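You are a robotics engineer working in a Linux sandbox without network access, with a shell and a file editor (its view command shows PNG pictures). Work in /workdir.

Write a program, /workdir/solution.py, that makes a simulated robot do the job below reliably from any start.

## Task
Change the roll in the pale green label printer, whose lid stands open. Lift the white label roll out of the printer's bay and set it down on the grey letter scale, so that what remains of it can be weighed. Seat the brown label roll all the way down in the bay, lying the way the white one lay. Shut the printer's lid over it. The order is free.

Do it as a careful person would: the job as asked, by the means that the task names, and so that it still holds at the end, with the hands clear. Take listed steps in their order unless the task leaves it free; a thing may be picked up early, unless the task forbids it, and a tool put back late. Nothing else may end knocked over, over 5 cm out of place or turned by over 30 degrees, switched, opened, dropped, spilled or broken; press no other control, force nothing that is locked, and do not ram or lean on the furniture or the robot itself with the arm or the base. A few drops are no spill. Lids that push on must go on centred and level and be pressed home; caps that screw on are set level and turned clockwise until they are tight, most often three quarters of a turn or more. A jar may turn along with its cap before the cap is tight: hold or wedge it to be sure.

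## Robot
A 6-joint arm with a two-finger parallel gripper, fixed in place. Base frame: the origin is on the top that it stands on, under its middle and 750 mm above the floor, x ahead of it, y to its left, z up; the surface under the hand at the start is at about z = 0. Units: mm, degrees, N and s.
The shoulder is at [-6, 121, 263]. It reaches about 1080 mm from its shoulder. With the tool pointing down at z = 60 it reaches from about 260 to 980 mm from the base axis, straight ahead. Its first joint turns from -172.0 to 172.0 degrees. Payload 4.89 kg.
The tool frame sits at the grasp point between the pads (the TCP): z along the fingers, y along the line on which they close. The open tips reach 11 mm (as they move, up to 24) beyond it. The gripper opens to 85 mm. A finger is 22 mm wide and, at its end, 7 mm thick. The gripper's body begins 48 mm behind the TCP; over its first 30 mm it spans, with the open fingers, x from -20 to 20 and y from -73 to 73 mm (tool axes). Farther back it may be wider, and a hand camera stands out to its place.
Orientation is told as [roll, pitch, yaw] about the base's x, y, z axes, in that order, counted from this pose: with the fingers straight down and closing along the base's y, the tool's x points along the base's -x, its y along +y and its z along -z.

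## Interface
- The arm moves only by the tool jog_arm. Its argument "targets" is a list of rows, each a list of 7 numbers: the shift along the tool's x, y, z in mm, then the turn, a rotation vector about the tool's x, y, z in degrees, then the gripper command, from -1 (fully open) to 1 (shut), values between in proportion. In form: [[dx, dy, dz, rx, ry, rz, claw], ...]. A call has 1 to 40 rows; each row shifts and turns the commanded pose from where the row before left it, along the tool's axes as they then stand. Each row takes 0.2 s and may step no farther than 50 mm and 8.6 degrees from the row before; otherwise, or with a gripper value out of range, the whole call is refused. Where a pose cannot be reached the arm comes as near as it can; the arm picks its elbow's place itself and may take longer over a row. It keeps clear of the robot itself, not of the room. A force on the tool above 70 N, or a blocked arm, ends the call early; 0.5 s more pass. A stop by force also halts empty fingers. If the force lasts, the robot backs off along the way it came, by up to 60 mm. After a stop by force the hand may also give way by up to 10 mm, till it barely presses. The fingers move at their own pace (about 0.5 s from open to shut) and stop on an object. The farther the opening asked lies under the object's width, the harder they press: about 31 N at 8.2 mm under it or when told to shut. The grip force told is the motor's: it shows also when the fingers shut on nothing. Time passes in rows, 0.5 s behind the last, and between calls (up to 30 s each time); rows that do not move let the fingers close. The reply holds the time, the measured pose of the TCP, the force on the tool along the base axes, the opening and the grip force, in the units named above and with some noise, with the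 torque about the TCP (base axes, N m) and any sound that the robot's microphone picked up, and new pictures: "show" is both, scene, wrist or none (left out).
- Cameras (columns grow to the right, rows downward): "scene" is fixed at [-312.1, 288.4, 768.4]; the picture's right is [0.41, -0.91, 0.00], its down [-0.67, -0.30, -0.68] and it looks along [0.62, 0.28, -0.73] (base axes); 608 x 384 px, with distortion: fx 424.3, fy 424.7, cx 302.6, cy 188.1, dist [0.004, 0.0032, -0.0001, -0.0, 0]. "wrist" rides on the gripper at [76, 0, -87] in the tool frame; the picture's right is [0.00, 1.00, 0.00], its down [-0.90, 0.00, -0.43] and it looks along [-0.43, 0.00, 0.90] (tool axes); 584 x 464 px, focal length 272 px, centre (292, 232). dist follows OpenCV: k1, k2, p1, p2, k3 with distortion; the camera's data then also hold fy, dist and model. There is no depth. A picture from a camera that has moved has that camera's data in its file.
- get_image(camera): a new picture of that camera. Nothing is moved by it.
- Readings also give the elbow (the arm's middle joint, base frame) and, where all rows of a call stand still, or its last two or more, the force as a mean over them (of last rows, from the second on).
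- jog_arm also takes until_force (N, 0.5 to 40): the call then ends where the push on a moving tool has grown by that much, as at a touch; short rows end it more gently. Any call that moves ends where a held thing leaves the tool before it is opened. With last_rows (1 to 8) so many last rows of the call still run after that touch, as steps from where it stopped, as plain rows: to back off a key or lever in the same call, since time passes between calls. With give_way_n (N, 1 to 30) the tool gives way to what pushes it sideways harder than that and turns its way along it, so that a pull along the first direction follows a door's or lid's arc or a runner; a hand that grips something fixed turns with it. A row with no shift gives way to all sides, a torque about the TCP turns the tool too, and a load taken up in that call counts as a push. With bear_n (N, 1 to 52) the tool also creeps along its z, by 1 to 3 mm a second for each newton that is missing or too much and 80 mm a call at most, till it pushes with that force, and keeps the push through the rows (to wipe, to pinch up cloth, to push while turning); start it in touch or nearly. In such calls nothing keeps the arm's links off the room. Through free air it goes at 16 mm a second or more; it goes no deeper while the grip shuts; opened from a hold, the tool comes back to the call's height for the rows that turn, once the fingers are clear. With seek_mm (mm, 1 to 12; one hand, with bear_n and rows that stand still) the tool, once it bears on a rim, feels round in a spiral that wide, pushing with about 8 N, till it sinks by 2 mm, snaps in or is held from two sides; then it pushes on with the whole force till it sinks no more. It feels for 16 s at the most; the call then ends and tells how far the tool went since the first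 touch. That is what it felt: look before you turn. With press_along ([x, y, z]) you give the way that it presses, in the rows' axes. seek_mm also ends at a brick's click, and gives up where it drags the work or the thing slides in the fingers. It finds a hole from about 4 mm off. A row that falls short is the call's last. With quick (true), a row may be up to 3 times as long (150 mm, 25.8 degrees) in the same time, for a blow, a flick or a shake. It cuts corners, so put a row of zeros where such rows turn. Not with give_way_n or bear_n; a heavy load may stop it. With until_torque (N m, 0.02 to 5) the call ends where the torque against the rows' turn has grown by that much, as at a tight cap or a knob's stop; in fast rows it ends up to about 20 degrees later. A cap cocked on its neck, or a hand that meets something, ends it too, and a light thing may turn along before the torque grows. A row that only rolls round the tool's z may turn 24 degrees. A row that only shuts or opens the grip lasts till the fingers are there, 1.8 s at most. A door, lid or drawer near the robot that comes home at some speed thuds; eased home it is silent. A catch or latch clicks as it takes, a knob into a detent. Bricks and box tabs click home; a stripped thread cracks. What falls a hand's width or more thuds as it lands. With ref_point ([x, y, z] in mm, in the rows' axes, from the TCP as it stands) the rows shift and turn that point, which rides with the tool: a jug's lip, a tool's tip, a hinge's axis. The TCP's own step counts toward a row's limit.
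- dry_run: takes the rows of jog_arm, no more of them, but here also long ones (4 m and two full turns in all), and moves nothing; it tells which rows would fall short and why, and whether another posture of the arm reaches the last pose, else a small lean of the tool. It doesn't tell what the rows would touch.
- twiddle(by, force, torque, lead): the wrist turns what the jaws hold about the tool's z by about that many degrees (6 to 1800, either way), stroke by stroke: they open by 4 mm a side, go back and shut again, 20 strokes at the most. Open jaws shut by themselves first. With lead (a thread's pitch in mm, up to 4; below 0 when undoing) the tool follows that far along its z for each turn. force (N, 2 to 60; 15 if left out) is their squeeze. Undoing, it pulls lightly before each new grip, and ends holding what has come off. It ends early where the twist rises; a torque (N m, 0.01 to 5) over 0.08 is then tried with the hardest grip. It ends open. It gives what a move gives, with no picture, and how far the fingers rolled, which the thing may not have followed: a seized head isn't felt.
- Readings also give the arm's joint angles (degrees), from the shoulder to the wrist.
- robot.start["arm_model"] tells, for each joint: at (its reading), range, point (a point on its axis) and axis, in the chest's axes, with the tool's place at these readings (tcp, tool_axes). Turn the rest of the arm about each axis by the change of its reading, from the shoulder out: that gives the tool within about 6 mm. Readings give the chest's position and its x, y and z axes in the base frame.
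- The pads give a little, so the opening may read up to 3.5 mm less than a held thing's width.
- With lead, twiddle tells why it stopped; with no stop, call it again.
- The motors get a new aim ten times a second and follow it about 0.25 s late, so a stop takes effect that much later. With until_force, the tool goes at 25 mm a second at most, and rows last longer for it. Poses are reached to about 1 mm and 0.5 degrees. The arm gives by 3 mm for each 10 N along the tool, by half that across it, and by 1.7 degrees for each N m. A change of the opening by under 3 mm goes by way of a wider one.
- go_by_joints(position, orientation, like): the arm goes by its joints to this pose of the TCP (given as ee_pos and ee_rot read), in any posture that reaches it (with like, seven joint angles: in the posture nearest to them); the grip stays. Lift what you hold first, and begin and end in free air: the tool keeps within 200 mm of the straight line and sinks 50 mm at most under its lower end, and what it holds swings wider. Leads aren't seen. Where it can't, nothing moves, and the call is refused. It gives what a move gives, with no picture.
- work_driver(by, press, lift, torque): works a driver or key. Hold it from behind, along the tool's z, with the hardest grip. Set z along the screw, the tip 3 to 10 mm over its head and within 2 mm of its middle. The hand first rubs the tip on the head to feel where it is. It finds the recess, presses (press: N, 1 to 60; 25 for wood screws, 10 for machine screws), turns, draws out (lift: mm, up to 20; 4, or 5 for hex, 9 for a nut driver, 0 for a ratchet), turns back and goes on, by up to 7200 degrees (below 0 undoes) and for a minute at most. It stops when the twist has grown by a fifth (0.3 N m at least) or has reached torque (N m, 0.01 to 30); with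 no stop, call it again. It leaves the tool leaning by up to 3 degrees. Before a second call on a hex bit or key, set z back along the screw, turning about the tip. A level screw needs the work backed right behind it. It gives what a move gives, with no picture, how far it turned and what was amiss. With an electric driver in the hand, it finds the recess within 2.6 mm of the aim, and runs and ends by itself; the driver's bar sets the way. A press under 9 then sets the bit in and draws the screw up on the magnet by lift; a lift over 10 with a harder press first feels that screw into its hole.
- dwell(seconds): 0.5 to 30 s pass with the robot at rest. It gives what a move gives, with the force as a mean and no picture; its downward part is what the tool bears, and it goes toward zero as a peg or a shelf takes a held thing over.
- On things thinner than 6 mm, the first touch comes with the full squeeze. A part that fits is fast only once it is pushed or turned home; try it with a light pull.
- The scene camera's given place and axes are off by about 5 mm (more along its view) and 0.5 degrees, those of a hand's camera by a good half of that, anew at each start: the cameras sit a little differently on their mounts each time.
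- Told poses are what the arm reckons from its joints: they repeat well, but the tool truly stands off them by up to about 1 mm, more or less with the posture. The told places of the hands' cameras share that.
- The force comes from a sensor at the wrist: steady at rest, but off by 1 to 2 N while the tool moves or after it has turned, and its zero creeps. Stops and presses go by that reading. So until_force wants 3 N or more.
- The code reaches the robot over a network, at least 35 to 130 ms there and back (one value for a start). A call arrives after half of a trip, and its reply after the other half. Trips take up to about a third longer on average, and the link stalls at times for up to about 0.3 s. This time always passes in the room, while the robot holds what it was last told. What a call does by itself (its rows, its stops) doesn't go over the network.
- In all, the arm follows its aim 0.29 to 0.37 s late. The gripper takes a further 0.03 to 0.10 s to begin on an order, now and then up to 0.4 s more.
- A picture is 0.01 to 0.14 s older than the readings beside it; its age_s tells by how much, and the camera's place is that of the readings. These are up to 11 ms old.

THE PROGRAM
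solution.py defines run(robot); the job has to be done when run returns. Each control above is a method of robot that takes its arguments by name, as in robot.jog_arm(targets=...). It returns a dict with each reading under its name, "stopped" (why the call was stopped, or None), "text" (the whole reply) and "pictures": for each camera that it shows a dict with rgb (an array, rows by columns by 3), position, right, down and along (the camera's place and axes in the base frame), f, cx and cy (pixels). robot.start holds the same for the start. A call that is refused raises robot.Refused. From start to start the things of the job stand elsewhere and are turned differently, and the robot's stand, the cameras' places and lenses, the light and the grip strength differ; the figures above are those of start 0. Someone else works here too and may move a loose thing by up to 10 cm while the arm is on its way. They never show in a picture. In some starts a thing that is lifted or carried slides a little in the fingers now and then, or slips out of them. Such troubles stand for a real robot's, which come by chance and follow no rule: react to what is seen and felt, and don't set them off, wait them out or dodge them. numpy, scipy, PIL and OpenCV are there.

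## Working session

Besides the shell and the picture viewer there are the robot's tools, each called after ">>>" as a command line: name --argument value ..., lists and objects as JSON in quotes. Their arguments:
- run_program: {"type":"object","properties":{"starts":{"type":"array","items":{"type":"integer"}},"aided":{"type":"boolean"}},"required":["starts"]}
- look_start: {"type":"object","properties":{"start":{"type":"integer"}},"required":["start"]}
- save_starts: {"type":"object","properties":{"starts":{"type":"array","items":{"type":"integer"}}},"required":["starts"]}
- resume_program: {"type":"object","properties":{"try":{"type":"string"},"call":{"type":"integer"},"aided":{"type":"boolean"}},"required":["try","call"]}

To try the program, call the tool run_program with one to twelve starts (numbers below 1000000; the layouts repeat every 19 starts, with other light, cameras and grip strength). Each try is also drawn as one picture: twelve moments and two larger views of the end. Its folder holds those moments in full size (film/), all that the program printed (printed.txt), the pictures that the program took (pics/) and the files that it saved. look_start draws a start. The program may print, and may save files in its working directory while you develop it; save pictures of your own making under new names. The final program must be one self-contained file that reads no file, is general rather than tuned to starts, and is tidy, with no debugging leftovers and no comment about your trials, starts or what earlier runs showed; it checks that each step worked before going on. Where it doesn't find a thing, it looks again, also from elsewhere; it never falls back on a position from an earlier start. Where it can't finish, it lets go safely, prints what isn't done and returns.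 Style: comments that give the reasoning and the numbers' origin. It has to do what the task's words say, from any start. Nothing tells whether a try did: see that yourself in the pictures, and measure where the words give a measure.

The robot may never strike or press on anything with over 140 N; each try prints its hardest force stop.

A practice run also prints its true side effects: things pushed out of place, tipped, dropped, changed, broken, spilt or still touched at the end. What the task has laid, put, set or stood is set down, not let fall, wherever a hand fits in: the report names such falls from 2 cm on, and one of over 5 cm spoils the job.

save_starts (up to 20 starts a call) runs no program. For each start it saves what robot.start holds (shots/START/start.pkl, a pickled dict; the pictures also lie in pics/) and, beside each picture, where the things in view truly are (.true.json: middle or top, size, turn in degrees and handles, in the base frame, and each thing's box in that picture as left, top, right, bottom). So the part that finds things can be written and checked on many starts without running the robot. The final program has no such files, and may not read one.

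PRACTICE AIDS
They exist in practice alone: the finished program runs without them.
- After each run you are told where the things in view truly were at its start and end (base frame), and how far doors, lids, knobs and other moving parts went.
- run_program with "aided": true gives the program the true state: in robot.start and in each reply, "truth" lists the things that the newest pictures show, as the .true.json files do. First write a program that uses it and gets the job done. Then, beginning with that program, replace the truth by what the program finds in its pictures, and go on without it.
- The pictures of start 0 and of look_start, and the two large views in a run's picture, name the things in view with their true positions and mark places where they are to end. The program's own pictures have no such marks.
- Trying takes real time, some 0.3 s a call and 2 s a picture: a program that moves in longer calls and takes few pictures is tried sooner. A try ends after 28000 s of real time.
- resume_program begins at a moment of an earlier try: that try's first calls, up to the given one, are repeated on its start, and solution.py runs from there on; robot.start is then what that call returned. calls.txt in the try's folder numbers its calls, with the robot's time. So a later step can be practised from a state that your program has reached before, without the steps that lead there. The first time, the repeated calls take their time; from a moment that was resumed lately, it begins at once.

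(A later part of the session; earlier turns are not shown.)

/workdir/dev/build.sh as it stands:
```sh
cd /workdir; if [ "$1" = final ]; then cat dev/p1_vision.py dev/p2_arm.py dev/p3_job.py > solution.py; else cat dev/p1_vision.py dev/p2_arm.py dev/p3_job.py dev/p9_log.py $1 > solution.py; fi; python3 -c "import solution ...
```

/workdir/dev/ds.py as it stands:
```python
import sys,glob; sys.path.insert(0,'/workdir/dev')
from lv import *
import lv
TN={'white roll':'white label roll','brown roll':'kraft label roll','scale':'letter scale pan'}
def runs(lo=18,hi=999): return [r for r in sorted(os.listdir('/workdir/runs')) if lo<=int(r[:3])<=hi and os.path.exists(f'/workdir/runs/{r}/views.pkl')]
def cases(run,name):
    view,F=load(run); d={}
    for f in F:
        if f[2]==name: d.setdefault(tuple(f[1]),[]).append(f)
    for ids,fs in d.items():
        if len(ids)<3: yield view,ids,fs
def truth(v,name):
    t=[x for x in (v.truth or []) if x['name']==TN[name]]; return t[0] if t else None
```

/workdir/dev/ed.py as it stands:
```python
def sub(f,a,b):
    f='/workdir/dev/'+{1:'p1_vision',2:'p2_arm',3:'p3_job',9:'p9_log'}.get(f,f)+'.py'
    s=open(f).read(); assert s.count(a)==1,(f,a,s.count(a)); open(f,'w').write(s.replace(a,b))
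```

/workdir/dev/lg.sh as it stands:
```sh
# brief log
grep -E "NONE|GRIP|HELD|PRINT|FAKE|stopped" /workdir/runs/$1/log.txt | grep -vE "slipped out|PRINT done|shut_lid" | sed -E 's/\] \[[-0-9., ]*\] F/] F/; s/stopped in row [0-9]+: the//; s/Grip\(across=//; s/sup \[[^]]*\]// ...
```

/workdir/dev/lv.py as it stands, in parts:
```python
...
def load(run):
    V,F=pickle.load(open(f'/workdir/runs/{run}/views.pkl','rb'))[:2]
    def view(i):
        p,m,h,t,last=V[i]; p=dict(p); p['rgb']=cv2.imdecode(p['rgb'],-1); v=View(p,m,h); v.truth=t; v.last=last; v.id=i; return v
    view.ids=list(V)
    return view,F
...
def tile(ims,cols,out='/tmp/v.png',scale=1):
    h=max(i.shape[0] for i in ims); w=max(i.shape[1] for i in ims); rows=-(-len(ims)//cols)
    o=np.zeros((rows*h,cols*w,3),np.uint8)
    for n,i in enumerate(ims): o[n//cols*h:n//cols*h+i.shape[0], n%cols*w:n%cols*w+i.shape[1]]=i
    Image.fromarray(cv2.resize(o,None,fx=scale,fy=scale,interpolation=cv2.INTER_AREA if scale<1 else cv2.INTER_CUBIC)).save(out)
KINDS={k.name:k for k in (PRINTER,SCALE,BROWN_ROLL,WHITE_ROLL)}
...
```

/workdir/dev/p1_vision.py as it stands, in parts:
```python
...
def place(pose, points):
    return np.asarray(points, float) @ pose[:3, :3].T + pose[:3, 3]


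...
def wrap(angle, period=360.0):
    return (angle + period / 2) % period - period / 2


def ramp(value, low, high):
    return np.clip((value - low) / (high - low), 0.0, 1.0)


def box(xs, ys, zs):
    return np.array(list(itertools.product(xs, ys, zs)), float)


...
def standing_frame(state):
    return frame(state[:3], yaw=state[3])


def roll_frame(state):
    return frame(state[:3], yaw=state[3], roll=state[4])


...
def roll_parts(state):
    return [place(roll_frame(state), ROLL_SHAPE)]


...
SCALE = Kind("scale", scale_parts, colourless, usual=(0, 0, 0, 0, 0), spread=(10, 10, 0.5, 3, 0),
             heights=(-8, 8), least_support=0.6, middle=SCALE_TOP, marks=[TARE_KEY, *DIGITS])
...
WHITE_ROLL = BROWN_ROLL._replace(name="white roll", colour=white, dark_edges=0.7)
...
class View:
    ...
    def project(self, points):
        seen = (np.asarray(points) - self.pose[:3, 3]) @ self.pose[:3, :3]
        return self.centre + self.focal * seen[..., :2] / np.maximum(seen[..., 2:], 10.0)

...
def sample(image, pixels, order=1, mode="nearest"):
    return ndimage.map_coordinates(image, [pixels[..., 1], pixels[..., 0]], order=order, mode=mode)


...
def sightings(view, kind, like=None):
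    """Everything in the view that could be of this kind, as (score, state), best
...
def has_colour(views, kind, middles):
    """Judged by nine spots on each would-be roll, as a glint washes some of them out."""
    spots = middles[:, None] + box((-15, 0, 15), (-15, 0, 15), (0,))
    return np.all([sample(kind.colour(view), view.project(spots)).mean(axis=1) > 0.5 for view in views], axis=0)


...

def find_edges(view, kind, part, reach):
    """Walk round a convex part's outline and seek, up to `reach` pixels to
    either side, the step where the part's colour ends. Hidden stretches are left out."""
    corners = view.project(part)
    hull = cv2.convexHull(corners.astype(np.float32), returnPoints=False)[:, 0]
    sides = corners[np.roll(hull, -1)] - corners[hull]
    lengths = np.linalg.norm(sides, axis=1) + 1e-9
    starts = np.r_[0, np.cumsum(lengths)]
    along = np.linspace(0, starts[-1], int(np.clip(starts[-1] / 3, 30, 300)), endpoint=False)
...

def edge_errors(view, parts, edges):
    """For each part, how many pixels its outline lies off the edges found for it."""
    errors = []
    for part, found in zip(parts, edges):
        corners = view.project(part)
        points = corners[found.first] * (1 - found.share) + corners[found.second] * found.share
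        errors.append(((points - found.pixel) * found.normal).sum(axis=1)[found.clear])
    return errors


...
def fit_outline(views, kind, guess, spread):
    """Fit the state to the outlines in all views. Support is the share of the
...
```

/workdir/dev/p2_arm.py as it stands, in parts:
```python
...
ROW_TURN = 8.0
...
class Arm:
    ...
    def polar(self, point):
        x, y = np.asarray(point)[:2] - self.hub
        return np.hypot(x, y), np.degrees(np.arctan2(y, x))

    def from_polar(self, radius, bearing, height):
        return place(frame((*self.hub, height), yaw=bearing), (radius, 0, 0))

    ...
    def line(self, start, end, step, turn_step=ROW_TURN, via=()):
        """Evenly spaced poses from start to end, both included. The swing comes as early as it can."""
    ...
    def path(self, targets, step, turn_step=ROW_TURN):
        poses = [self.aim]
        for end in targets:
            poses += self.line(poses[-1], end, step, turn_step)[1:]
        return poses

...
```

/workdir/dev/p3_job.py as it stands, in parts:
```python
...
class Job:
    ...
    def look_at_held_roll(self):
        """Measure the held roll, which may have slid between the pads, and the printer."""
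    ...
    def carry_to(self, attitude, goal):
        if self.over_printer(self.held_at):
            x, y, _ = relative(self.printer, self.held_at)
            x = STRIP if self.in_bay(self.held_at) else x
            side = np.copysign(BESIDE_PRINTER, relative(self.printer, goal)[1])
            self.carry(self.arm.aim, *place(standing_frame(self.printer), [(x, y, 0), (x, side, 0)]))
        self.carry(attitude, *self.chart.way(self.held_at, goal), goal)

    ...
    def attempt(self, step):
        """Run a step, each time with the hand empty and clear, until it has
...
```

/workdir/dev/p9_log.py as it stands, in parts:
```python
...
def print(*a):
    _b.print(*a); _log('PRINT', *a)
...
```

```bash
cd /workdir && cat > /tmp/t5.py <<'EOF'
import sys; sys.path.insert(0,'/workdir/dev')
from ds import *
from multiprocessing import Pool
import inspect
src=open('/workdir/dev/p1_vision.py').read(); src=src[src.index('def find_edges'):src.index('def edge_errors')].replace('> 4.0','> TH')
exec(src,lv.__dict__)
def stubs(v,s):
    out=[]
    for e in (1,-1):
        l=sample(v.light,v.project(place(roll_frame(s),[(x,e*34,0) for x in (-10,-2,0,2,10)])))
        out.append(l[1:4].min()/min(l[0],l[4]))
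    return out
def work(c):
    run,name,ids,c,tr,false=c; view,_=load(run); vs=[view(i) for i in ids]; k=KINDS[name]; o={}
    for th in (4.0,3.2,2.7):
        lv.TH=th
        t=fit_outline(vs,k,tr,k.spread) if tr is not None else None
        fs=[fit_outline(vs,k,g,k.spread) for g in false[:6]]
        fs=[f for f in fs if 14<f.state[2]<112 and has_colour(vs,k,f.state[None,:3]).all() and np.linalg.norm(f.state[:3]-c)>25]
        f=max(fs,key=lambda f:f.support) if fs else None
        o[th]=[None if x is None else (x.support,x.state,np.round(sum((stubs(v,x.state) for v in vs),[]),2)) for x in (t,f)]
    return run,name,ids,c,o
R=pickle.load(open('/tmp/cache.pkl','rb'))
with Pool(2) as p: O=p.map(work,[r for r in R if r[1]=='white roll'])
pickle.dump(O,open('/tmp/o.pkl','wb'))
for th in (4.0,3.2,2.7):
    print('TH',th)
    for r in sorted([r for r in O if r[4][th][0]],key=lambda r:r[4][th][0][0])[:14:2]: x=r[4][th][0]; print('  T',r[0],r[2],round(x[0],2),np.round(x[1][:3]-r[3],1),x[2])
    for r in sorted([r for r in O if r[4][th][1]],key=lambda r:-r[4][th][1][0])[:5]: x=r[4][th][1]; print('  F',r[0],r[2],round(x[0],2),np.round(x[1]),x[2])
EOF
time python3 /tmp/t5.py
```

```text
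TH 4.0
  T 022_start11 (52,) 0.62 [ 1.7 -0.1  0.5] [0.36 0.36]
  T 022_start11 (37,) 0.63 [ 1.8 -0.3  0.4] [0.34 0.37]
  T 022_start11 (42,) 0.64 [ 1.8 -0.3  0.5] [0.38 0.34]
  T 022_start11 (19, 20) 0.68 [ 1.5 -0.4  1.2] [0.45 0.35 0.41 0.42]
  T 022_start10 (15, 16) 0.7 [-1.  -0.9 -0.2] [0.68 0.54 0.5  0.48]
  T 022_start11 (15, 16) 0.7 [ 1.5 -0.5  0.8] [0.43 0.33 0.4  0.43]
  T 020_start2 (23,) 0.71 [ 0.7 -0.2  2.9] [4.06 2.45]
  F 022_start12 (10, 11) 0.62 [193. 588.  25.  91.  -5.] [1.02 1.03 0.97 1.03]
  F 019_start3 (10, 11) 0.6 [ -3. 571.  68.  89.  27.] [1.18 1.12 1.41 1.01]
  F 019_start7 (10, 11) 0.59 [192. 638.  26.  89.  -5.] [1.01 1.07 0.91 0.99]
  F 019_start3 (15, 16) 0.57 [ -3. 571.  71.  89.  27.] [1.24 1.14 1.21 1.01]
  F 022_start12 (15, 16) 0.56 [369. 888.  81.  76.   5.] [0.99 0.5  0.66 1.  ]
TH 3.2
  T 022_start11 (37,) 0.64 [ 1.8 -0.4  0.5] [0.35 0.37]
  T 022_start11 (52,) 0.64 [ 1.7 -0.1  0.5] [0.36 0.36]
  T 022_start11 (32,) 0.66 [ 1.7 -0.4  0.3] [0.36 0.34]
  T 020_start2 (18,) 0.69 [ 1.  -0.2  2.6] [3.76 2.26]
  T 020_start1 (107, 108) 0.71 [0.3 0.  1.3] [0.55 0.73 0.55 1.14]
  T 022_start11 (15, 16) 0.72 [ 1.6 -0.5  0.8] [0.43 0.32 0.4  0.42]
  T 020_start1 (70, 71) 0.74 [ 0.8 -0.1  0.5] [0.55 0.68 0.56 1.07]
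  F 022_start12 (10, 11) 0.62 [193. 588.  25.  91.  -5.] [1.02 1.03 0.96 1.03]
  F 019_start7 (10, 11) 0.6 [192. 638.  27.  88.  -5.] [1.01 1.05 0.93 1.  ]
  F 019_start3 (10, 11) 0.6 [ -3. 571.  68.  89.  27.] [1.18 1.12 1.41 1.01]
  F 022_start12 (15, 16) 0.58 [369. 888.  81.  77.   5.] [0.99 0.48 0.69 1.  ]
  F 021_start4 (45, 46) 0.58 [ 931. -363.   81.  165.   -6.] [0.53 1.   1.02 1.04]
TH 2.7
  T 022_start11 (37,) 0.65 [ 1.8 -0.4  0.5] [0.35 0.37]
  T 022_start11 (27,) 0.66 [ 1.7 -0.2  0.9] [0.36 0.37]
  T 022_start11 (42,) 0.68 [ 1.9 -0.3  0.4] [0.38 0.35]
  T 020_start2 (18,) 0.7 [ 1.1 -0.1  2.4] [3.73 2.27]
  T 020_start1 (107, 108) 0.71 [0.3 0.  1.4] [0.55 0.73 0.55 1.14]
  T 020_start1 (70, 71) 0.74 [ 0.8 -0.1  0.5] [0.55 0.68 0.56 1.07]
  T 022_start11 (24, 25) 0.75 [ 1.5 -0.9  1.1] [1.05 0.67 0.42 0.33]
  F 022_start12 (10, 11) 0.64 [193. 588.  24.  91.  -5.] [1.02 1.04 0.95 1.03]
  F 019_start3 (10, 11) 0.6 [ -3. 571.  68.  89.  27.] [1.18 1.12 1.41 1.01]
  F 022_start12 (35, 36) 0.59 [367. 884.  84.  78.   5.] [1.01 0.54 1.3  0.98]
  F 019_start7 (10, 11) 0.59 [192. 638.  26.  88.  -5.] [1.01 1.06 0.9  1.  ]
  F 022_start12 (15, 16) 0.58 [369. 888.  81.  77.   5.] [0.99 0.49 0.69 1.  ]
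real	1m22.612s
user	2m34.022s
sys	0m3.530s
```

```bash
cd /workdir && cat > /tmp/t6.py <<'EOF'
import sys; sys.path.insert(0,'/workdir/dev')
from ds import *
O=pickle.load(open('/tmp/o.pkl','rb')); ims=[]
for run,ids in (('022_start11',(37,)),('022_start11',(15,16)),('020_start1',(107,108)),('022_start10',(15,16)),('020_start2',(23,))):
    r=[r for r in O if r[0]==run and r[2]==ids][0]; st=r[4][4.0][0][1]; view,_=load(run)
    for i in ids:
        v=view(i); s=3 if len(ids)==1 else 4; im=cv2.resize(v.rgb.astype(np.uint8),None,fx=s,fy=s,interpolation=cv2.INTER_CUBIC)
        e=find_edges(v,WHITE_ROLL,roll_parts(st)[0],2); er=np.full(len(e.clear),99.); er[e.clear]=edge_errors(v,roll_parts(st),[e])[0]
        for p,x in zip(e.pixel,er): cv2.circle(im,tuple(int(q) for q in (p+.5)*s),1,(0,160,0) if abs(x)<1.2 else (255,0,0) if x<99 else (0,0,255),-1)
        c,rr=(v.project(st[:3])*s).astype(int); ims.append(np.pad(im,((200,200),(200,200),(0,0)))[rr+40:rr+360,c+40:c+360].copy())
tile(ims,4)
EOF
python3 /tmp/t6.py
```

```text
(no output)
```

View /tmp/v.png

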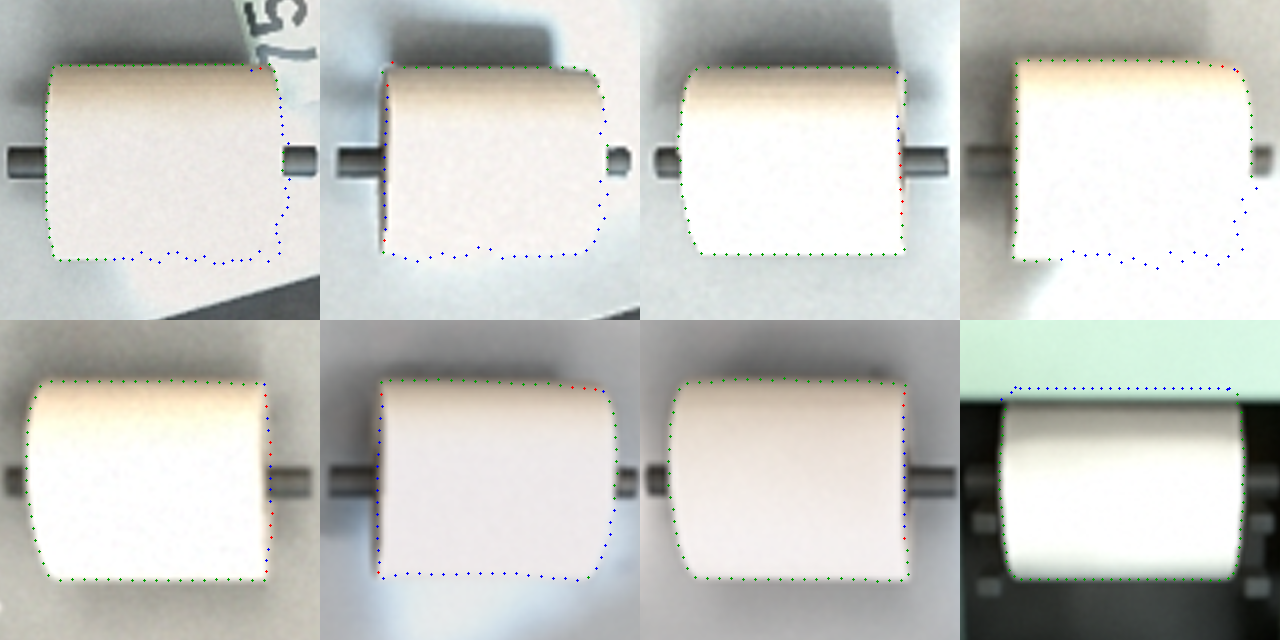

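```bash
cd /workdir && python3 - <<'EOF'
import sys; sys.path.insert(0,'dev')
from ed import sub
sub(1,'''    period: int = 360           # turn after which it looks the same
    marks: tuple = ()           # dark spots that tell front from back
    dark_edges: float = 0.0     # weight of edges where it is darker than its ground
''','''    marks: tuple = ()           # dark spots that tell front from back
    is_roll: bool = False
''')
sub(1,'least_support=0.7, period=180)','least_support=0.7, is_roll=True)')
sub(1,'colour=white, dark_edges=0.7)','colour=white)')
sub(1,'range(0, kind.period, 15)','range(0, 180 if kind.is_roll else 360, 15)')
sub(1,'''    ends_here = np.maximum(ramp((inside - outside) / (inside + 10), 0.03, 0.15), kind.dark_edges)
''','''    # A roll's shaded flank can be darker than its ground, so there any step counts for some.
    ends_here = np.maximum(ramp((inside - outside) / (inside + 10), 0.03, 0.15), 0.7 * kind.is_roll)
''')
sub(1,'''Fit = namedtuple("Fit", "state support")
''','''def axle_shows(views, roll):
    """How plainly the axle's ends show as dark bars on a pale ground."""
    spots = place(roll_frame(roll), box((-10, 10, -2, 0, 2), (-34, 34), (0,))).reshape(5, 2, 3)
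    light = np.hstack([sample(view.light, view.project(spots)) for view in views])
    return ramp(light[2:].min(axis=0) / light[:2].min(axis=0), 0.85, 0.65).mean() ** 2


def right_way_round(view, scale):
    """The scale's outline is the same either way round; its dark marks tell which."""
    dark = cv2.morphologyEx(view.light, cv2.MORPH_BLACKHAT, np.ones((21, 21)))
    spots = np.array(SCALE.marks)[:, None] + box(range(-8, 9, 2), range(-8, 9, 2), (0,))
    return max((scale + (0, 0, 0, turn, 0) for turn in (0, 180)),
               key=lambda state: sample(dark, view.project(place(standing_frame(state), spots))).mean())


Fit = namedtuple("Fit", "state support")
''')
sub(1,'''    return Fit(state, on_edge / sum(max(len(found[0].clear), 30) for found in edges))
''','''    support = on_edge / sum(max(len(found[0].clear), 30) for found in edges)
    if kind.is_roll:            # a glint on the pan can swallow a third of the outline
        support += axle_shows(views, state) / 3
    return Fit(right_way_round(views[0], state) if kind is SCALE else state, support)
''')
sub(2,'swing = wrap(first) - last','swing = first - last')
sub(2,'''    def path(self, targets, step, turn_step=ROW_TURN):
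        poses = [self.aim]
        for end in targets:
            poses += self.line(poses[-1], end, step, turn_step)[1:]
''','''    def round_base(self, start, end):
        """Points that lead a wide sweep round the arm's base, drawn in and high."""
        radii, bearings = zip(self.polar(start[:3, 3]), self.polar(end[:3, 3]))
        count = int(np.ptp(bearings) / 15)
        return [self.from_polar(min(radii), bearing, max(start[2, 3], end[2, 3]))
                for bearing in np.linspace(*bearings, count + 1)] if count > 2 else []

    def path(self, targets, step, turn_step=ROW_TURN):
        poses = [self.aim]
        for end in targets:
            poses += self.line(poses[-1], end, step, turn_step, self.round_base(poses[-1], end))[1:]
''')
sub(3,'(kind.marks or has_colour(','(not kind.is_roll or has_colour(')
sub(3,'''        if kind.marks:
            return self.recognise''','''        if not kind.is_roll:
            return self.recognise''')
sub(3,'''    def surely_open_above(self, point):''','''    def could_be(self, kind, state):
        """Within the arm's range, and no farther from its last place than a roll runs."""
        radius, bearing = self.arm.polar(state)
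        return radius < 1150 and abs(bearing) < SWEEP and apart(state, self.known.get(kind.name, state)) < 450

    def surely_open_above(self, point):''')
sub(3,'np.clip(middle + swing, -125, 125)','np.clip(middle + swing, -SWEEP, SWEEP)')
sub(3,'''MOVED_BY = 130.0 ''','''SWEEP = 135.0                   # either way; the first joint then stays 10 off its ends
MOVED_BY = 130.0 ''')
sub(3,'''            for score, state in sightings(view, kind)[:3]:
                if sum(np.hypot(*(state - other)[:2]) < 40 for other in checked) > 1:''','''            for score, state in [seen for seen in sightings(view, kind) if self.could_be(kind, seen[1])][:3]:
                if sum(apart(state, other) < 40 for other in checked) > 1:''')
sub(3,'not (kind.marks and score > 0.88)','(kind.is_roll or score < 0.88)')
sub(3,'np.hypot(*(state - other)[:2]) < 45','apart(state, other) < 45')
sub(3,'np.hypot(*(state - near)[:2])','apart(state, near)')
sub(3,'''        return any(middle is not None and np.hypot(*(point[:2] - middle[:2])) < radius
                   for middle, radius in near)''','''        return any(middle is not None and apart(point, middle) < radius for middle, radius in near)''')
sub(1,'np.hypot(*(state - other)[:2]) > 30','apart(state, other) > 30')
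sub(1,'''def unit(vectors):''','''def apart(one, other):
    """The distance between two places, seen from above."""
    return np.hypot(one[0] - other[0], one[1] - other[1])


def unit(vectors):''')
sub(3,'''            self.carry_to(gate, gate[:3, 3])
''','''            self.carry_to(gate, gate[:3, 3])
            self.look_at_held_roll()            # the printer must still be where it was
''')
sub(3,'''        weighed = job.attempt(job.weigh_white_roll)
''','''        job.attempt(job.weigh_white_roll)
''')
sub(3,'weighed = weighed and job.attempt(job.check_scale)','weighed = job.attempt(job.check_scale)')
EOF
bash dev/build.sh
cat > /tmp/t7.py <<'EOF'
import sys; sys.path.insert(0,'/workdir/dev')
from ds import *
from multiprocessing import Pool
def work(c):
    run,name,ids,c,tr,false=c; view,_=load(run); vs=[view(i) for i in ids]; k=KINDS[name]
    t=fit_outline(vs,k,tr+(2,-2,2,2,0),k.spread) if tr is not None else None
    fs=[fit_outline(vs,k,g,k.spread) for g in false[:6]]
    fs=[f for f in fs if 14<f.state[2]<112 and has_colour(vs,k,f.state[None,:3]).all() and np.linalg.norm(f.state[:3]-c)>25]
    f=max(fs,key=lambda f:f.support) if fs else None
    return run,name,ids,c,[None if x is None else (x.support,x.state) for x in (t,f)]
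R=pickle.load(open('/tmp/cache.pkl','rb'))
with Pool(2) as p: O=p.map(work,R)
for n in ('white roll','brown roll'):
    print(n); o=[r for r in O if r[1]==n]; T=[r for r in o if r[4][0]]
    for r in sorted(T,key=lambda r:r[4][0][0])[:5]: x=r[4][0]; print('  T',r[0],r[2],round(x[0],2),np.round(x[1][:3]-r[3],1))
    for r in sorted([r for r in o if r[4][1]],key=lambda r:-r[4][1][0])[:4]: x=r[4][1]; print('  F',r[0],r[2],round(x[0],2),np.round(x[1]))
    e=np.array([r[4][0][1][:3]-r[3] for r in T if len(r[2])==1]); print(e.mean(0).round(1),e.std(0).round(1),abs(e).max(0).round(1))
EOF
python3 /tmp/t7.py
```

```text
white roll
  T 020_start2 (18,) 0.68 [4.6 0.3 3.7]
  T 020_start2 (23,) 0.71 [ 0.8 -0.2  2.8]
  T 020_start2 (15, 16) 0.75 [ 2.3  1.8 -3.1]
  T 020_start2 (50,) 0.75 [ 0.7 -1.   1.8]
  T 020_start2 (13,) 0.79 [ 0.1 -0.1  2. ]
  F 022_start12 (15, 16) 0.64 [369. 888.  81.  76.   5.]
  F 022_start12 (10, 11) 0.62 [193. 588.  25.  91.  -5.]
  F 019_start3 (10, 11) 0.6 [ -3. 571.  68.  89.  27.]
  F 019_start7 (10, 11) 0.59 [192. 638.  26.  89.  -5.]
[ 0.3 -0.2  1.7] [1.  0.7 0.8] [4.6 1.7 3.7]
brown roll
  T 022_start10 (38,) 0.79 [-0.6 -0.3  1.5]
  T 020_start2 (90,) 0.81 [ 0.1 -0.2  1.4]
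  T 020_start1 (93, 94) 0.82 [ 1.2 -0.4 -0.5]
  T 022_start8 (26, 27) 0.85 [1.8 3.  1.5]
  T 020_start2 (75, 76) 0.86 [ 1.8 -3.2  1.7]
  F 019_start5 (32, 33) 0.6 [402. 589.  56.  45.  35.]
  F 019_start5 (21, 22) 0.57 [137. 336.  47.  46.  17.]
  F 020_start1 (86, 87) 0.52 [296. 491.  44.  47.  12.]
  F 020_start1 (98, 99) 0.5 [328. 524.  45.  51.  24.]
[-0.2 -0.   1.2] [0.6 0.8 0.4] [1.5 2.3 2.2]
```

>>> run_program --starts '[13,14,15,16,17,18]' --aided true

```text
start 13: the program ran to its end; ended at 299 s after 151 calls; force stops 0; side effects: none; picture: runs/023_start13/film.png
truly, at the start (base frame, mm): white label roll middle [69.0, 650.0, 34.0], turned -90.0 degrees; letter scale pan top [383.0, 880.0, 18.0], turned -90.0 degrees; kraft label roll middle [45.0, 375.0, 24.0], turned 131.0 degrees; label printer lid middle [127.0, 650.0, 117.0], turned to 105.0 degrees (shut 0.0, open 105.0); print key middle [-12.0, 625.0, 70.0], slid to -0.0 (shut 0.0, open 2.0); printer power key middle [-12.0, 675.0, 70.0], slid to -0.0 (shut 0.0, open 2.0); label printer middle [16.0, 650.0, 35.0], turned -90.0 degrees
truly, at the end (base frame, mm): white label roll middle [384.0, 885.0, 42.0], turned -20.0 degrees; letter scale pan top [383.0, 880.0, 18.0], turned -90.0 degrees; label printer lid middle [70.0, 650.0, 73.0], turned to -0.0 degrees (shut 0.0, open 105.0); letter scale tare button middle [279.0, 825.0, 19.0], slid to -0.0 (shut 0.0, open 2.0); rubber stamp middle [200.0, 840.0, 39.0], turned -90.0 degrees; letter scale middle [365.0, 880.0, 9.0], turned -90.0 degrees; ink pad middle [400.0, 732.0, 8.0], turned -90.0 degrees; stapler arm middle [205.0, 989.0, 41.0], turned to -0.0 degrees (shut 0.0, open 9.0); stapler middle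 [205.0, 990.0, 16.0], turned -84.0 degrees; label printer plug middle [240.0, 620.0, 22.0], turned -90.0 degrees; label printer cord middle [173.0, 648.0, 34.0]; ink pad middle [400.0, 616.0, 8.0], turned -90.0 degrees; glue stick middle [535.0, 620.0, 49.0], turned -90.0 degrees; trinket dish middle [670.0, 785.0, 162.0], turned -90.0 degrees; dial middle [670.0, 890.0, 198.0], turned to 0.0 degrees (shut 0.0, open 355.0); tape dispenser middle [310.0, 515.0, 36.0], turned -4.0 degrees
truly, parts that move: label printer lid turns from 0 (shut) to 105 (open) degrees: 105 at the start, -0 to 105 on the way, -0 at the end; print key slides from 0 (shut) to 2 (open) mm: -0 at the start, -0 to -0 on the way, -0 at the end; printer power key slides from 0 (shut) to 2 (open) mm: -0 at the start, -0 to -0 on the way, -0 at the end; letter scale tare button slides from 0 (shut) to 2 (open) mm: -0 at the start, -0 to -0 on the way, -0 at the end; stapler arm turns from 0 (shut) to 9 (open) degrees: -0 at the start, -0 to -0 on the way, -0 at the end; dial turns from 0 (shut) to 355 (open) degrees: 0 at the start, 0 to 0 on the way, 0 at the end; tapes drawer slides from 0 (shut) to 110 (open) mm: 0 at the start, 0 to 0 on the way, 0 at the end; clips drawer slides from 0 (shut) to 110 (open) mm: 0 at the start, 0 to 0 on the way, 0 at the end
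the fingers did not close squarely on the brown roll
the printer does not show where it was
done: white roll on the scale
done: brown roll seated
done: lid shut

start 14: the program ran to its end; ended at 258 s after 126 calls; force stops 0; side effects: none; picture: runs/023_start14/film.png
truly, at the start (base frame, mm): white label roll middle [600.0, -69.0, 34.0], turned 180.0 degrees; letter scale pan top [830.0, -383.0, 18.0], turned 180.0 degrees; kraft label roll middle [359.0, 69.0, 24.0], turned -143.0 degrees; roll bay top [600.0, -69.0, 8.0], turned 180.0 degrees; label printer lid middle [600.0, -127.0, 117.0], turned to 105.0 degrees (shut 0.0, open 105.0); print key middle [575.0, 12.0, 70.0], slid to -0.0 (shut 0.0, open 2.0); printer power key middle [625.0, 12.0, 70.0], slid to -0.0 (shut 0.0, open 2.0)
truly, at the end (base frame, mm): white label roll middle [831.0, -383.0, 42.0], turned -117.0 degrees; letter scale pan top [830.0, -383.0, 18.0], turned 180.0 degrees; roll bay top [601.0, -69.0, 8.0], turned -180.0 degrees; label printer lid middle [601.0, -70.0, 73.0], turned to -0.0 degrees (shut 0.0, open 105.0); letter scale middle [830.0, -365.0, 9.0], turned 180.0 degrees; letter scale tare button middle [775.0, -279.0, 19.0], slid to -0.0 (shut 0.0, open 2.0); stapler arm middle [939.0, -206.0, 41.0], turned to -0.0 degrees (shut 0.0, open 9.0); rubber stamp middle [790.0, -200.0, 39.0], turned 180.0 degrees; stapler middle [940.0, -205.0, 16.0], turned -174.0 degrees; ink pad middle [682.0, -400.0, 8.0], turned 180.0 degrees; dial middle [840.0, -670.0, 198.0], turned to 0.0 degrees (shut 0.0, open 355.0); timer middle [840.0, -670.0, 167.0], turned 180.0 degrees; tapes drawer middle [846.0, -659.0, 100.0], slid to 0.0 (shut 0.0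, open 110.0); badge press plunger middle [1180.0, -280.0, 163.0], slid to -0.0 (shut 0.0, open 46.0); rose badge blank middle [1075.0, -210.0, 3.0], turned 180.0 degrees; label printer plug middle [570.0, -240.0, 22.0], turned 180.0 degrees
truly, parts that move: label printer lid turns from 0 (shut) to 105 (open) degrees: 105 at the start, -0 to 105 on the way, -0 at the end; print key slides from 0 (shut) to 2 (open) mm: -0 at the start, -0 to -0 on the way, -0 at the end; printer power key slides from 0 (shut) to 2 (open) mm: -0 at the start, -0 to -0 on the way, -0 at the end; letter scale tare button slides from 0 (shut) to 2 (open) mm: -0 at the start, -0 to -0 on the way, -0 at the end; stapler arm turns from 0 (shut) to 9 (open) degrees: -0 at the start, -0 to -0 on the way, -0 at the end; dial turns from 0 (shut) to 355 (open) degrees: 0 at the start, 0 to 0 on the way, 0 at the end; tapes drawer slides from 0 (shut) to 110 (open) mm: 0 at the start, 0 to 0 on the way, 0 at the end; clips drawer slides from 0 (shut) to 110 (open) mm: 0 at the start, 0 to 0 on the way, 0 at the end
the fingers did not close squarely on the brown roll
done: white roll on the scale
done: brown roll seated
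done: lid shut

start 15: the program ran to its end; ended at 233 s after 112 calls; force stops 0; side effects: none; picture: runs/023_start15/film.png
truly, at the start (base frame, mm): white label roll middle [750.0, -68.0, 34.0], turned -180.0 degrees; letter scale pan top [980.0, -383.0, 18.0], turned 180.0 degrees; kraft label roll middle [373.0, 88.0, 24.0], turned -167.0 degrees; roll bay top [750.0, -68.0, 8.0], turned -180.0 degrees; label printer lid middle [750.0, -127.0, 117.0], turned to 105.0 degrees (shut 0.0, open 105.0); print key middle [725.0, 12.0, 70.0], slid to -0.0 (shut 0.0, open 2.0); printer power key middle [775.0, 12.0, 70.0], slid to -0.0 (shut 0.0, open 2.0); label printer middle [750.0, -16.0, 35.0], turned -180.0 degrees
truly, at the end (base frame, mm): white label roll middle [983.0, -383.0, 42.0], turned -112.0 degrees; letter scale pan top [980.0, -383.0, 18.0], turned -180.0 degrees; label printer lid middle [751.0, -70.0, 73.0], turned to -0.0 degrees (shut 0.0, open 105.0); letter scale tare button middle [925.0, -279.0, 19.0], slid to -0.0 (shut 0.0, open 2.0); rubber stamp middle [940.0, -200.0, 39.0], turned 180.0 degrees; ink pad middle [832.0, -400.0, 8.0], turned 180.0 degrees; label printer plug middle [720.0, -240.0, 22.0], turned 180.0 degrees; label printer cord middle [748.0, -173.0, 34.0]; letter scale middle [980.0, -365.0, 9.0], turned -180.0 degrees; ink pad middle [716.0, -400.0, 8.0], turned 180.0 degrees; stapler arm middle [1089.0, -205.0, 41.0], turned to -0.0 degrees (shut 0.0, open 9.0); stapler middle [1090.0, -205.0, 16.0], turned -174.0 degrees; tape dispenser middle [615.0, -310.0, 36.0], turned -94.0 degrees; glue stick middle [720.0, -535.0, 49.0], turned -180.0 degrees; printer power key middle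 [775.0, 12.0, 70.0], slid to -0.0 (shut 0.0, open 2.0); label printer middle [750.0, -16.0, 35.0], turned -180.0 degrees
truly, parts that move: label printer lid turns from 0 (shut) to 105 (open) degrees: 105 at the start, -0 to 105 on the way, -0 at the end; print key slides from 0 (shut) to 2 (open) mm: -0 at the start, -0 to -0 on the way, -0 at the end; printer power key slides from 0 (shut) to 2 (open) mm: -0 at the start, -0 to -0 on the way, -0 at the end; letter scale tare button slides from 0 (shut) to 2 (open) mm: -0 at the start, -0 to -0 on the way, -0 at the end; stapler arm turns from 0 (shut) to 9 (open) degrees: -0 at the start, -0 to -0 on the way, -0 at the end; tapes drawer slides from 0 (shut) to 110 (open) mm: 0 at the start, 0 to 0 on the way, 0 at the end; clips drawer slides from 0 (shut) to 110 (open) mm: 0 at the start, 0 to 0 on the way, 0 at the end
done: white roll on the scale
done: brown roll seated
done: lid shut

start 16: the program ran to its end; ended at 254 s after 122 calls; force stops 0; side effects: none; picture: runs/023_start16/film.png
truly, at the start (base frame, mm): white label roll middle [68.0, 650.0, 34.0], turned -90.0 degrees; letter scale pan top [383.0, 880.0, 18.0], turned -90.0 degrees; kraft label roll middle [133.0, 541.0, 24.0], turned 110.0 degrees; roll bay top [68.0, 650.0, 8.0], turned -90.0 degrees; label printer lid middle [127.0, 650.0, 117.0], turned to 105.0 degrees (shut 0.0, open 105.0); print key middle [-12.0, 625.0, 70.0], slid to -0.0 (shut 0.0, open 2.0); printer power key middle [-12.0, 675.0, 70.0], slid to -0.0 (shut 0.0, open 2.0); label printer middle [16.0, 650.0, 35.0], turned -90.0 degrees
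truly, at the end (base frame, mm): white label roll middle [385.0, 884.0, 42.0], turned -20.0 degrees; letter scale pan top [383.0, 880.0, 18.0], turned -90.0 degrees; label printer lid middle [70.0, 650.0, 73.0], turned to -0.0 degrees (shut 0.0, open 105.0); letter scale tare button middle [279.0, 825.0, 19.0], slid to -0.0 (shut 0.0, open 2.0); rubber stamp middle [200.0, 840.0, 39.0], turned -90.0 degrees; letter scale middle [365.0, 880.0, 9.0], turned -90.0 degrees; ink pad middle [400.0, 732.0, 8.0], turned -90.0 degrees; stapler arm middle [205.0, 989.0, 41.0], turned to -0.0 degrees (shut 0.0, open 9.0); stapler middle [205.0, 990.0, 16.0], turned -84.0 degrees; label printer plug middle [240.0, 620.0, 22.0], turned -90.0 degrees; label printer cord middle [172.0, 645.0, 36.0]; ink pad middle [400.0, 616.0, 8.0], turned -90.0 degrees; glue stick middle [535.0, 620.0, 49.0], turned -90.0 degrees; dial middle [670.0, 890.0, 198.0], turned to 0.0 degrees (shut 0.0, open 355.0); tape dispenser middle [310.0, 515.0, 36.0], turned -4.0 degrees; timer middle [670.0, 890.0, 167.0], turned -90.0 degrees
truly, parts that move: label printer lid turns from 0 (shut) to 105 (open) degrees: 105 at the start, -0 to 105 on the way, -0 at the end; print key slides from 0 (shut) to 2 (open) mm: -0 at the start, -0 to -0 on the way, -0 at the end; printer power key slides from 0 (shut) to 2 (open) mm: -0 at the start, -0 to -0 on the way, -0 at the end; letter scale tare button slides from 0 (shut) to 2 (open) mm: -0 at the start, -0 to -0 on the way, -0 at the end; stapler arm turns from 0 (shut) to 9 (open) degrees: -0 at the start, -0 to -0 on the way, -0 at the end; dial turns from 0 (shut) to 355 (open) degrees: 0 at the start, 0 to 0 on the way, 0 at the end; clips drawer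 slides from 0 (shut) to 110 (open) mm: 0 at the start, 0 to 0 on the way, 0 at the end; tapes drawer slides from 0 (shut) to 110 (open) mm: 0 at the start, 0 to 0 on the way, 0 at the end
the brown roll slipped out of the fingers
done: white roll on the scale
done: brown roll seated
done: lid shut

start 17: the program ran to its end; ended at 363 s after 190 calls; force stops 0; side effects: none; picture: runs/023_start17/film.png
truly, at the start (base frame, mm): white label roll middle [508.0, 411.0, 34.0], turned -135.0 degrees; letter scale pan top [893.0, 351.0, 18.0], turned -135.0 degrees; kraft label roll middle [230.0, 209.0, 24.0], turned 84.0 degrees; label printer lid middle [550.0, 370.0, 117.0], turned to 105.0 degrees (shut 0.0, open 105.0); print key middle [433.0, 450.0, 70.0], slid to -0.0 (shut 0.0, open 2.0); printer power key middle [469.0, 486.0, 70.0], slid to -0.0 (shut 0.0, open 2.0); label printer middle [471.0, 448.0, 35.0], turned -135.0 degrees
truly, at the end (base frame, mm): white label roll middle [896.0, 353.0, 42.0], turned -67.0 degrees; letter scale pan top [893.0, 351.0, 18.0], turned -135.0 degrees; label printer lid middle [509.0, 411.0, 73.0], turned to -0.0 degrees (shut 0.0, open 105.0); letter scale tare button middle [781.0, 386.0, 19.0], slid to -0.0 (shut 0.0, open 2.0); letter scale middle [880.0, 364.0, 9.0], turned -135.0 degrees; rubber stamp middle [735.0, 453.0, 39.0], turned -135.0 degrees; ink pad middle [800.0, 235.0, 8.0], turned -135.0 degrees; stapler arm middle [844.0, 554.0, 41.0], turned to -0.0 degrees (shut 0.0, open 9.0); stapler middle [845.0, 555.0, 16.0], turned -129.0 degrees; label printer plug middle [608.0, 269.0, 22.0], turned -135.0 degrees; label printer cord middle [580.0, 336.0, 34.0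]; ink pad middle [718.0, 153.0, 8.0], turned -135.0 degrees; dial middle [1103.0, 156.0, 198.0], turned to 0.0 degrees (shut 0.0, open 355.0); timer middle [1103.0, 156.0, 167.0], turned -135.0 degrees; trinket dish middle [1029.0, 81.0, 162.0], turned -135.0 degrees; glue stick middle [817.0, 60.0, 49.0], turned -135.0 degrees
truly, parts that move: label printer lid turns from 0 (shut) to 105 (open) degrees: 105 at the start, -0 to 105 on the way, -0 at the end; print key slides from 0 (shut) to 2 (open) mm: -0 at the start, -0 to -0 on the way, -0 at the end; printer power key slides from 0 (shut) to 2 (open) mm: -0 at the start, -0 to -0 on the way, -0 at the end; letter scale tare button slides from 0 (shut) to 2 (open) mm: -0 at the start, -0 to -0 on the way, -0 at the end; stapler arm turns from 0 (shut) to 9 (open) degrees: -0 at the start, -0 to -0 on the way, -0 at the end; dial turns from 0 (shut) to 355 (open) degrees: 0 at the start, 0 to 0 on the way, 0 at the end; tapes drawer slides from 0 (shut) to 110 (open) mm: 0 at the start, 0 to 0 on the way, 0 at the end; erasers drawer slides from 0 (shut) to 110 (open) mm: 0 at the start, 0 to 0 on the way, 0 at the end
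the white roll slipped out of the fingers
the fingers met something on their way to the white roll
the white roll slipped out of the fingers
the brown roll slipped out of the fingers
done: white roll on the scale
done: brown roll seated
done: lid shut

start 18: the program ran to its end; ended at 273 s after 137 calls; force stops 0; side effects: none; picture: runs/023_start18/film.png
truly, at the start (base frame, mm): white label roll middle [508.0, 411.0, 34.0], turned -135.0 degrees; letter scale pan top [893.0, 351.0, 18.0], turned -135.0 degrees; kraft label roll middle [281.0, 179.0, 24.0], turned 11.0 degrees; roll bay top [508.0, 411.0, 8.0], turned -135.0 degrees; label printer lid middle [550.0, 370.0, 117.0], turned to 105.0 degrees (shut 0.0, open 105.0); label printer cord middle [580.0, 336.0, 34.0]; label printer plug middle [608.0, 269.0, 22.0], turned -135.0 degrees; print key middle [433.0, 450.0, 70.0], slid to -0.0 (shut 0.0, open 2.0); tape dispenser middle [583.0, 145.0, 36.0], turned -49.0 degrees; printer power key middle [469.0, 486.0, 70.0], slid to -0.0 (shut 0.0, open 2.0); label printer middle [471.0, 448.0, 35.0], turned -135.0 degrees; bird bookmark middle [380.0, 23.0, 15.0], turned -135.0 degrees; ink pad middle [718.0, 153.0, 8.0], turned -135.0 degrees; zebra bookmark middle [326.0, -3.0, 15.0], turned -135.0 degrees; wrapped notebook middle [370.0, -18.0, 8.0], turned -135.0 degrees; metal feather bookmark middle [440.0, -49.0, 16.0], turned -135.0 degrees
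truly, at the end (base frame, mm): white label roll middle [897.0, 352.0, 42.0], turned -67.0 degrees; letter scale pan top [893.0, 351.0, 18.0], turned -135.0 degrees; label printer lid middle [509.0, 411.0, 73.0], turned to -0.0 degrees (shut 0.0, open 105.0); letter scale tare button middle [781.0, 386.0, 19.0], slid to -0.0 (shut 0.0, open 2.0); letter scale middle [880.0, 364.0, 9.0], turned -135.0 degrees; rubber stamp middle [735.0, 453.0, 39.0], turned -135.0 degrees; ink pad middle [800.0, 235.0, 8.0], turned -135.0 degrees; stapler arm middle [844.0, 554.0, 41.0], turned to -0.0 degrees (shut 0.0, open 9.0); stapler middle [845.0, 555.0, 16.0], turned -129.0 degrees; label printer plug middle [608.0, 269.0, 22.0], turned -135.0 degrees; label printer cord middle [580.0, 336.0, 34.0]; ink pad middle [718.0, 153.0, 8.0], turned -135.0 degrees; timer middle [1103.0, 156.0, 167.0], turned -135.0 degrees; trinket dish middle [1029.0, 81.0, 162.0], turned -135.0 degrees; tapes drawer middle [1099.0, 168.0, 100.0], slid to 0.0 (shut 0.0, open 110.0); glue stick middle [817.0, 60.0, 49.0], turned -135.0 degrees
truly, parts that move: label printer lid turns from 0 (shut) to 105 (open) degrees: 105 at the start, -0 to 105 on the way, -0 at the end; print key slides from 0 (shut) to 2 (open) mm: -0 at the start, -0 to -0 on the way, -0 at the end; printer power key slides from 0 (shut) to 2 (open) mm: -0 at the start, -0 to -0 on the way, -0 at the end; letter scale tare button slides from 0 (shut) to 2 (open) mm: -0 at the start, -0 to -0 on the way, -0 at the end; stapler arm turns from 0 (shut) to 9 (open) degrees: -0 at the start, -0 to -0 on the way, -0 at the end; dial turns from 0 (shut) to 355 (open) degrees: 0 at the start, 0 to 0 on the way, 0 at the end; tapes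 drawer slides from 0 (shut) to 110 (open) mm: 0 at the start, 0 to 0 on the way, 0 at the end; clips drawer slides from 0 (shut) to 110 (open) mm: 0 at the start, 0 to 0 on the way, 0 at the end
the printer does not show where it was
done: white roll on the scale
done: brown roll seated
done: lid shut
```

```bash
cd /workdir; for s in 13 14 15 16 17 18; do echo == $s; grep -E "look_at_held_roll<_h.*printer|HELD" runs/023_start$s/log.txt | sed -E 's/sup \[[^]]*\]//; s/FIT [a-z_<]* //' | cut -c1-95; done; bash dev/lg.sh 023_start17 | head -12;  bash dev/lg.sh 023_start16 | head -7
```

```text
== 13
  [30] printer NONE [70.0, 649.6, -3.2, -1.9, 105.4]  0.5 [[115.0, 650.0, 73.0], 105.0]
  HELD [-0.1  0.  31.3] [ 16.1 533.5  54.4] [[17.0, 533.0, 53.0], -90.0, [26.0, 80.0]]
  [36] printer ok [67.5, 649.8, 0.0, 0.2, 105.4]  0.99 [[115.0, 650.0, 73.0], 105.0]
  HELD [ 0.1  0.  30.9] [ 15.8 534.1  55.1] [[17.0, 534.0, 54.0], -90.0, [29.0, 79.0]]
  [37] printer ok [68.3, 649.5, 0.1, 0.2, 105.4]  0.99 [[115.0, 650.0, 73.0], 105.0]
  HELD [-0.6  0.  31. ] [ 68.  650.   92.9] [[68.0, 650.0, 92.0], -90.0, [67.0, 116.0]]
== 14
  [30] printer ok [601.5, -68.2, 0.3, 270.3, 105.5]  0.99 [[600.0, -115.0, 73.0], 105.0]
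  HELD [ 0.7  0.  30.1] [485.4 -16.5  54.8] [[485.0, -17.0, 53.0], 180.0, [20.0, 87.0]]
  [31] printer ok [601.5, -69.2, -0.2, 270.3, 105.5]  0.99 [[600.0, -115.0, 73.0], 105.0]
  HELD [ 0.5  0.  30.1] [601.3 -68.3  91.8] [[601.0, -68.0, 91.0], 180.0, [58.0, 124.0]]
== 15
  [27] printer ok [750.6, -68.9, 0.0, 269.8, 105.3]  0.99 [[750.0, -115.0, 73.0], 105.0]
  HELD [ 0.4  0.  29.5] [635.2 -15.2  55.6] [[635.0, -16.0, 54.0], 180.0, [30.0, 78.0]]
  [28] printer ok [750.5, -68.3, -0.1, 269.7, 105.3]  0.99 [[750.0, -115.0, 73.0], 105.0]
  HELD [ 0.3  0.  30.1] [750.3 -68.7  87.5] [[750.0, -69.0, 86.0], 180.0, [63.0, 110.0]]
== 16
  [27] printer ok [69.0, 649.4, -0.4, -0.3, 105.2]  0.96 [[115.0, 650.0, 73.0], 105.0]
  HELD [-0.8  0.  33. ] [ 17.6 534.3  52.6] [[18.0, 534.0, 52.0], 90.0, [19.0, 85.0]]
  [28] printer ok [68.6, 649.4, -0.8, -0.4, 105.2]  0.99 [[115.0, 650.0, 73.0], 105.0]
  HELD [-1.2  0.  33.5] [ 69.1 649.3  91.3] [[69.0, 649.0, 91.0], 90.0, [58.0, 124.0]]
== 17
  [45] printer ok [509.0, 411.8, 0.0, 314.7, 105.0]  1.0 [[541.0, 378.0, 73.0], 105.0]
  HELD [ 0.3  0.  31.1] [390.9 368.1  55.1] [[391.0, 367.0, 54.0], 45.0, [30.0, 78.0]]
  [46] printer ok [508.9, 412.2, 0.1, 314.9, 105.0]  0.99 [[541.0, 378.0, 73.0], 105.0]
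  HELD [ 0.3  0.  31.2] [509.1 412.   91.6] [[509.0, 412.0, 90.0], 45.0, [66.0, 114.0]]
== 18
  [27] printer NONE [511.5, 410.0, -3.9, 313.0, 105.6]  0.46 [[541.0, 378.0, 73.0], 105.0]
  HELD [-0.5  0.  30.3] [390.9 366.4  55.4] [[390.0, 367.0, 54.0], 45.0, [27.0, 82.0]]
  [33] printer ok [509.4, 411.6, -0.0, 315.2, 105.6]  0.98 [[541.0, 378.0, 73.0], 105.0]
  HELD [ 0.1  0.  30.4] [390.8 366.4  55.5] [[390.0, 367.0, 55.0], 45.0, [30.0, 79.0]]
  [34] printer ok [509.3, 410.9, -0.3, 315.2, 105.6]  0.99 [[541.0, 378.0, 73.0], 105.0]
  HELD [ 0.4  0.  30.6] [509.2 411.5  91.8] [[509.0, 412.0, 91.0], 45.0, [67.0, 115.0]]
  GRIP False, flip=180, lean=0) rel [-0.2  1.  36.3] 0.3 -4.1
39 move<carry<carry_to t 64.3 [-8, 0, 129] F [1.0, 0.0, -0.2] w 39.9 0.1   held thing left the tool; th
  GRIP False, flip=180, lean=0) rel [-0.2  4.8 36.2] 0.4 -5.4
57 feel<pick<fetch t 98.5 [-1, 2, 79] F [0.2, 0.2, -0.6] w 59.1 0.0   force on the tool changed b
PRINT the fingers met something on their way to the white roll
  GRIP False, flip=180, lean=0) rel [-0.2  5.  34.8] 0.5 -3.9
79 move<carry<carry_to t 143.7 [88, 125, 119] F [0.0, 0.3, -0.6] w 39.9 0.1   held thing left the tool; t
  GRIP False, flip=0, lean=0) rel [ 49.4 133.2  27.2] 65.2 -5.1
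105 feel<set_down<weigh_white_roll t 189.7 [312, 225, 79] F [0.2, -0.3, 0.5] w 52.1 22.8   force on the tool changed by
  FIT inspect<find<survey [33, 34] brown roll NONE [742.1, 448.8, 18.6, 136.7, -21.9]  0.46 [[230.0, 209.0, 24.0], 84.0, [0.0, 47.0]]
  GRIP False, flip=0, lean=-10) rel [ -52.8 -340.1   25.5] 38.7 2.1
  GRIP False, flip=180, lean=0) rel [ -47.4 -126.4   25.7] 0.2 -1.4
  GRIP False, flip=0, lean=0) rel [-0.1  0.3 35.1] 0.2 1.4
43 feel<set_down<weigh_white_roll t 82.2 [311, 228, 80] F [0.1, 0.1, 0.5] w 52.0 44.5   force on the tool changed by
  GRIP False, flip=0, lean=-40) rel [  65.6 -108.3   24.9] 19.9 -1.4
70 move<carry<carry_to t 133.2 [85, -102, 155] F [-0.2, -0.3, -0.1] w 40.0 0.0   held thing left the tool; th
  GRIP False, flip=0, lean=-30) rel [ 80.1 -96.2  24.5] 17.7 0.2
  HELD [-0.8  0.  33. ] [ 17.6 534.3  52.6] [[18.0, 534.0, 52.0], 90.0, [19.0, 85.0]]
  HELD [-1.2  0.  33.5] [ 69.1 649.3  91.3] [[69.0, 649.0, 91.0], 90.0, [58.0, 124.0]]
```

```bash
cd /workdir && python3 dev/lv.py 3 0.72 023_start13:30,36 023_start18:27
```

```text
(no output)
```

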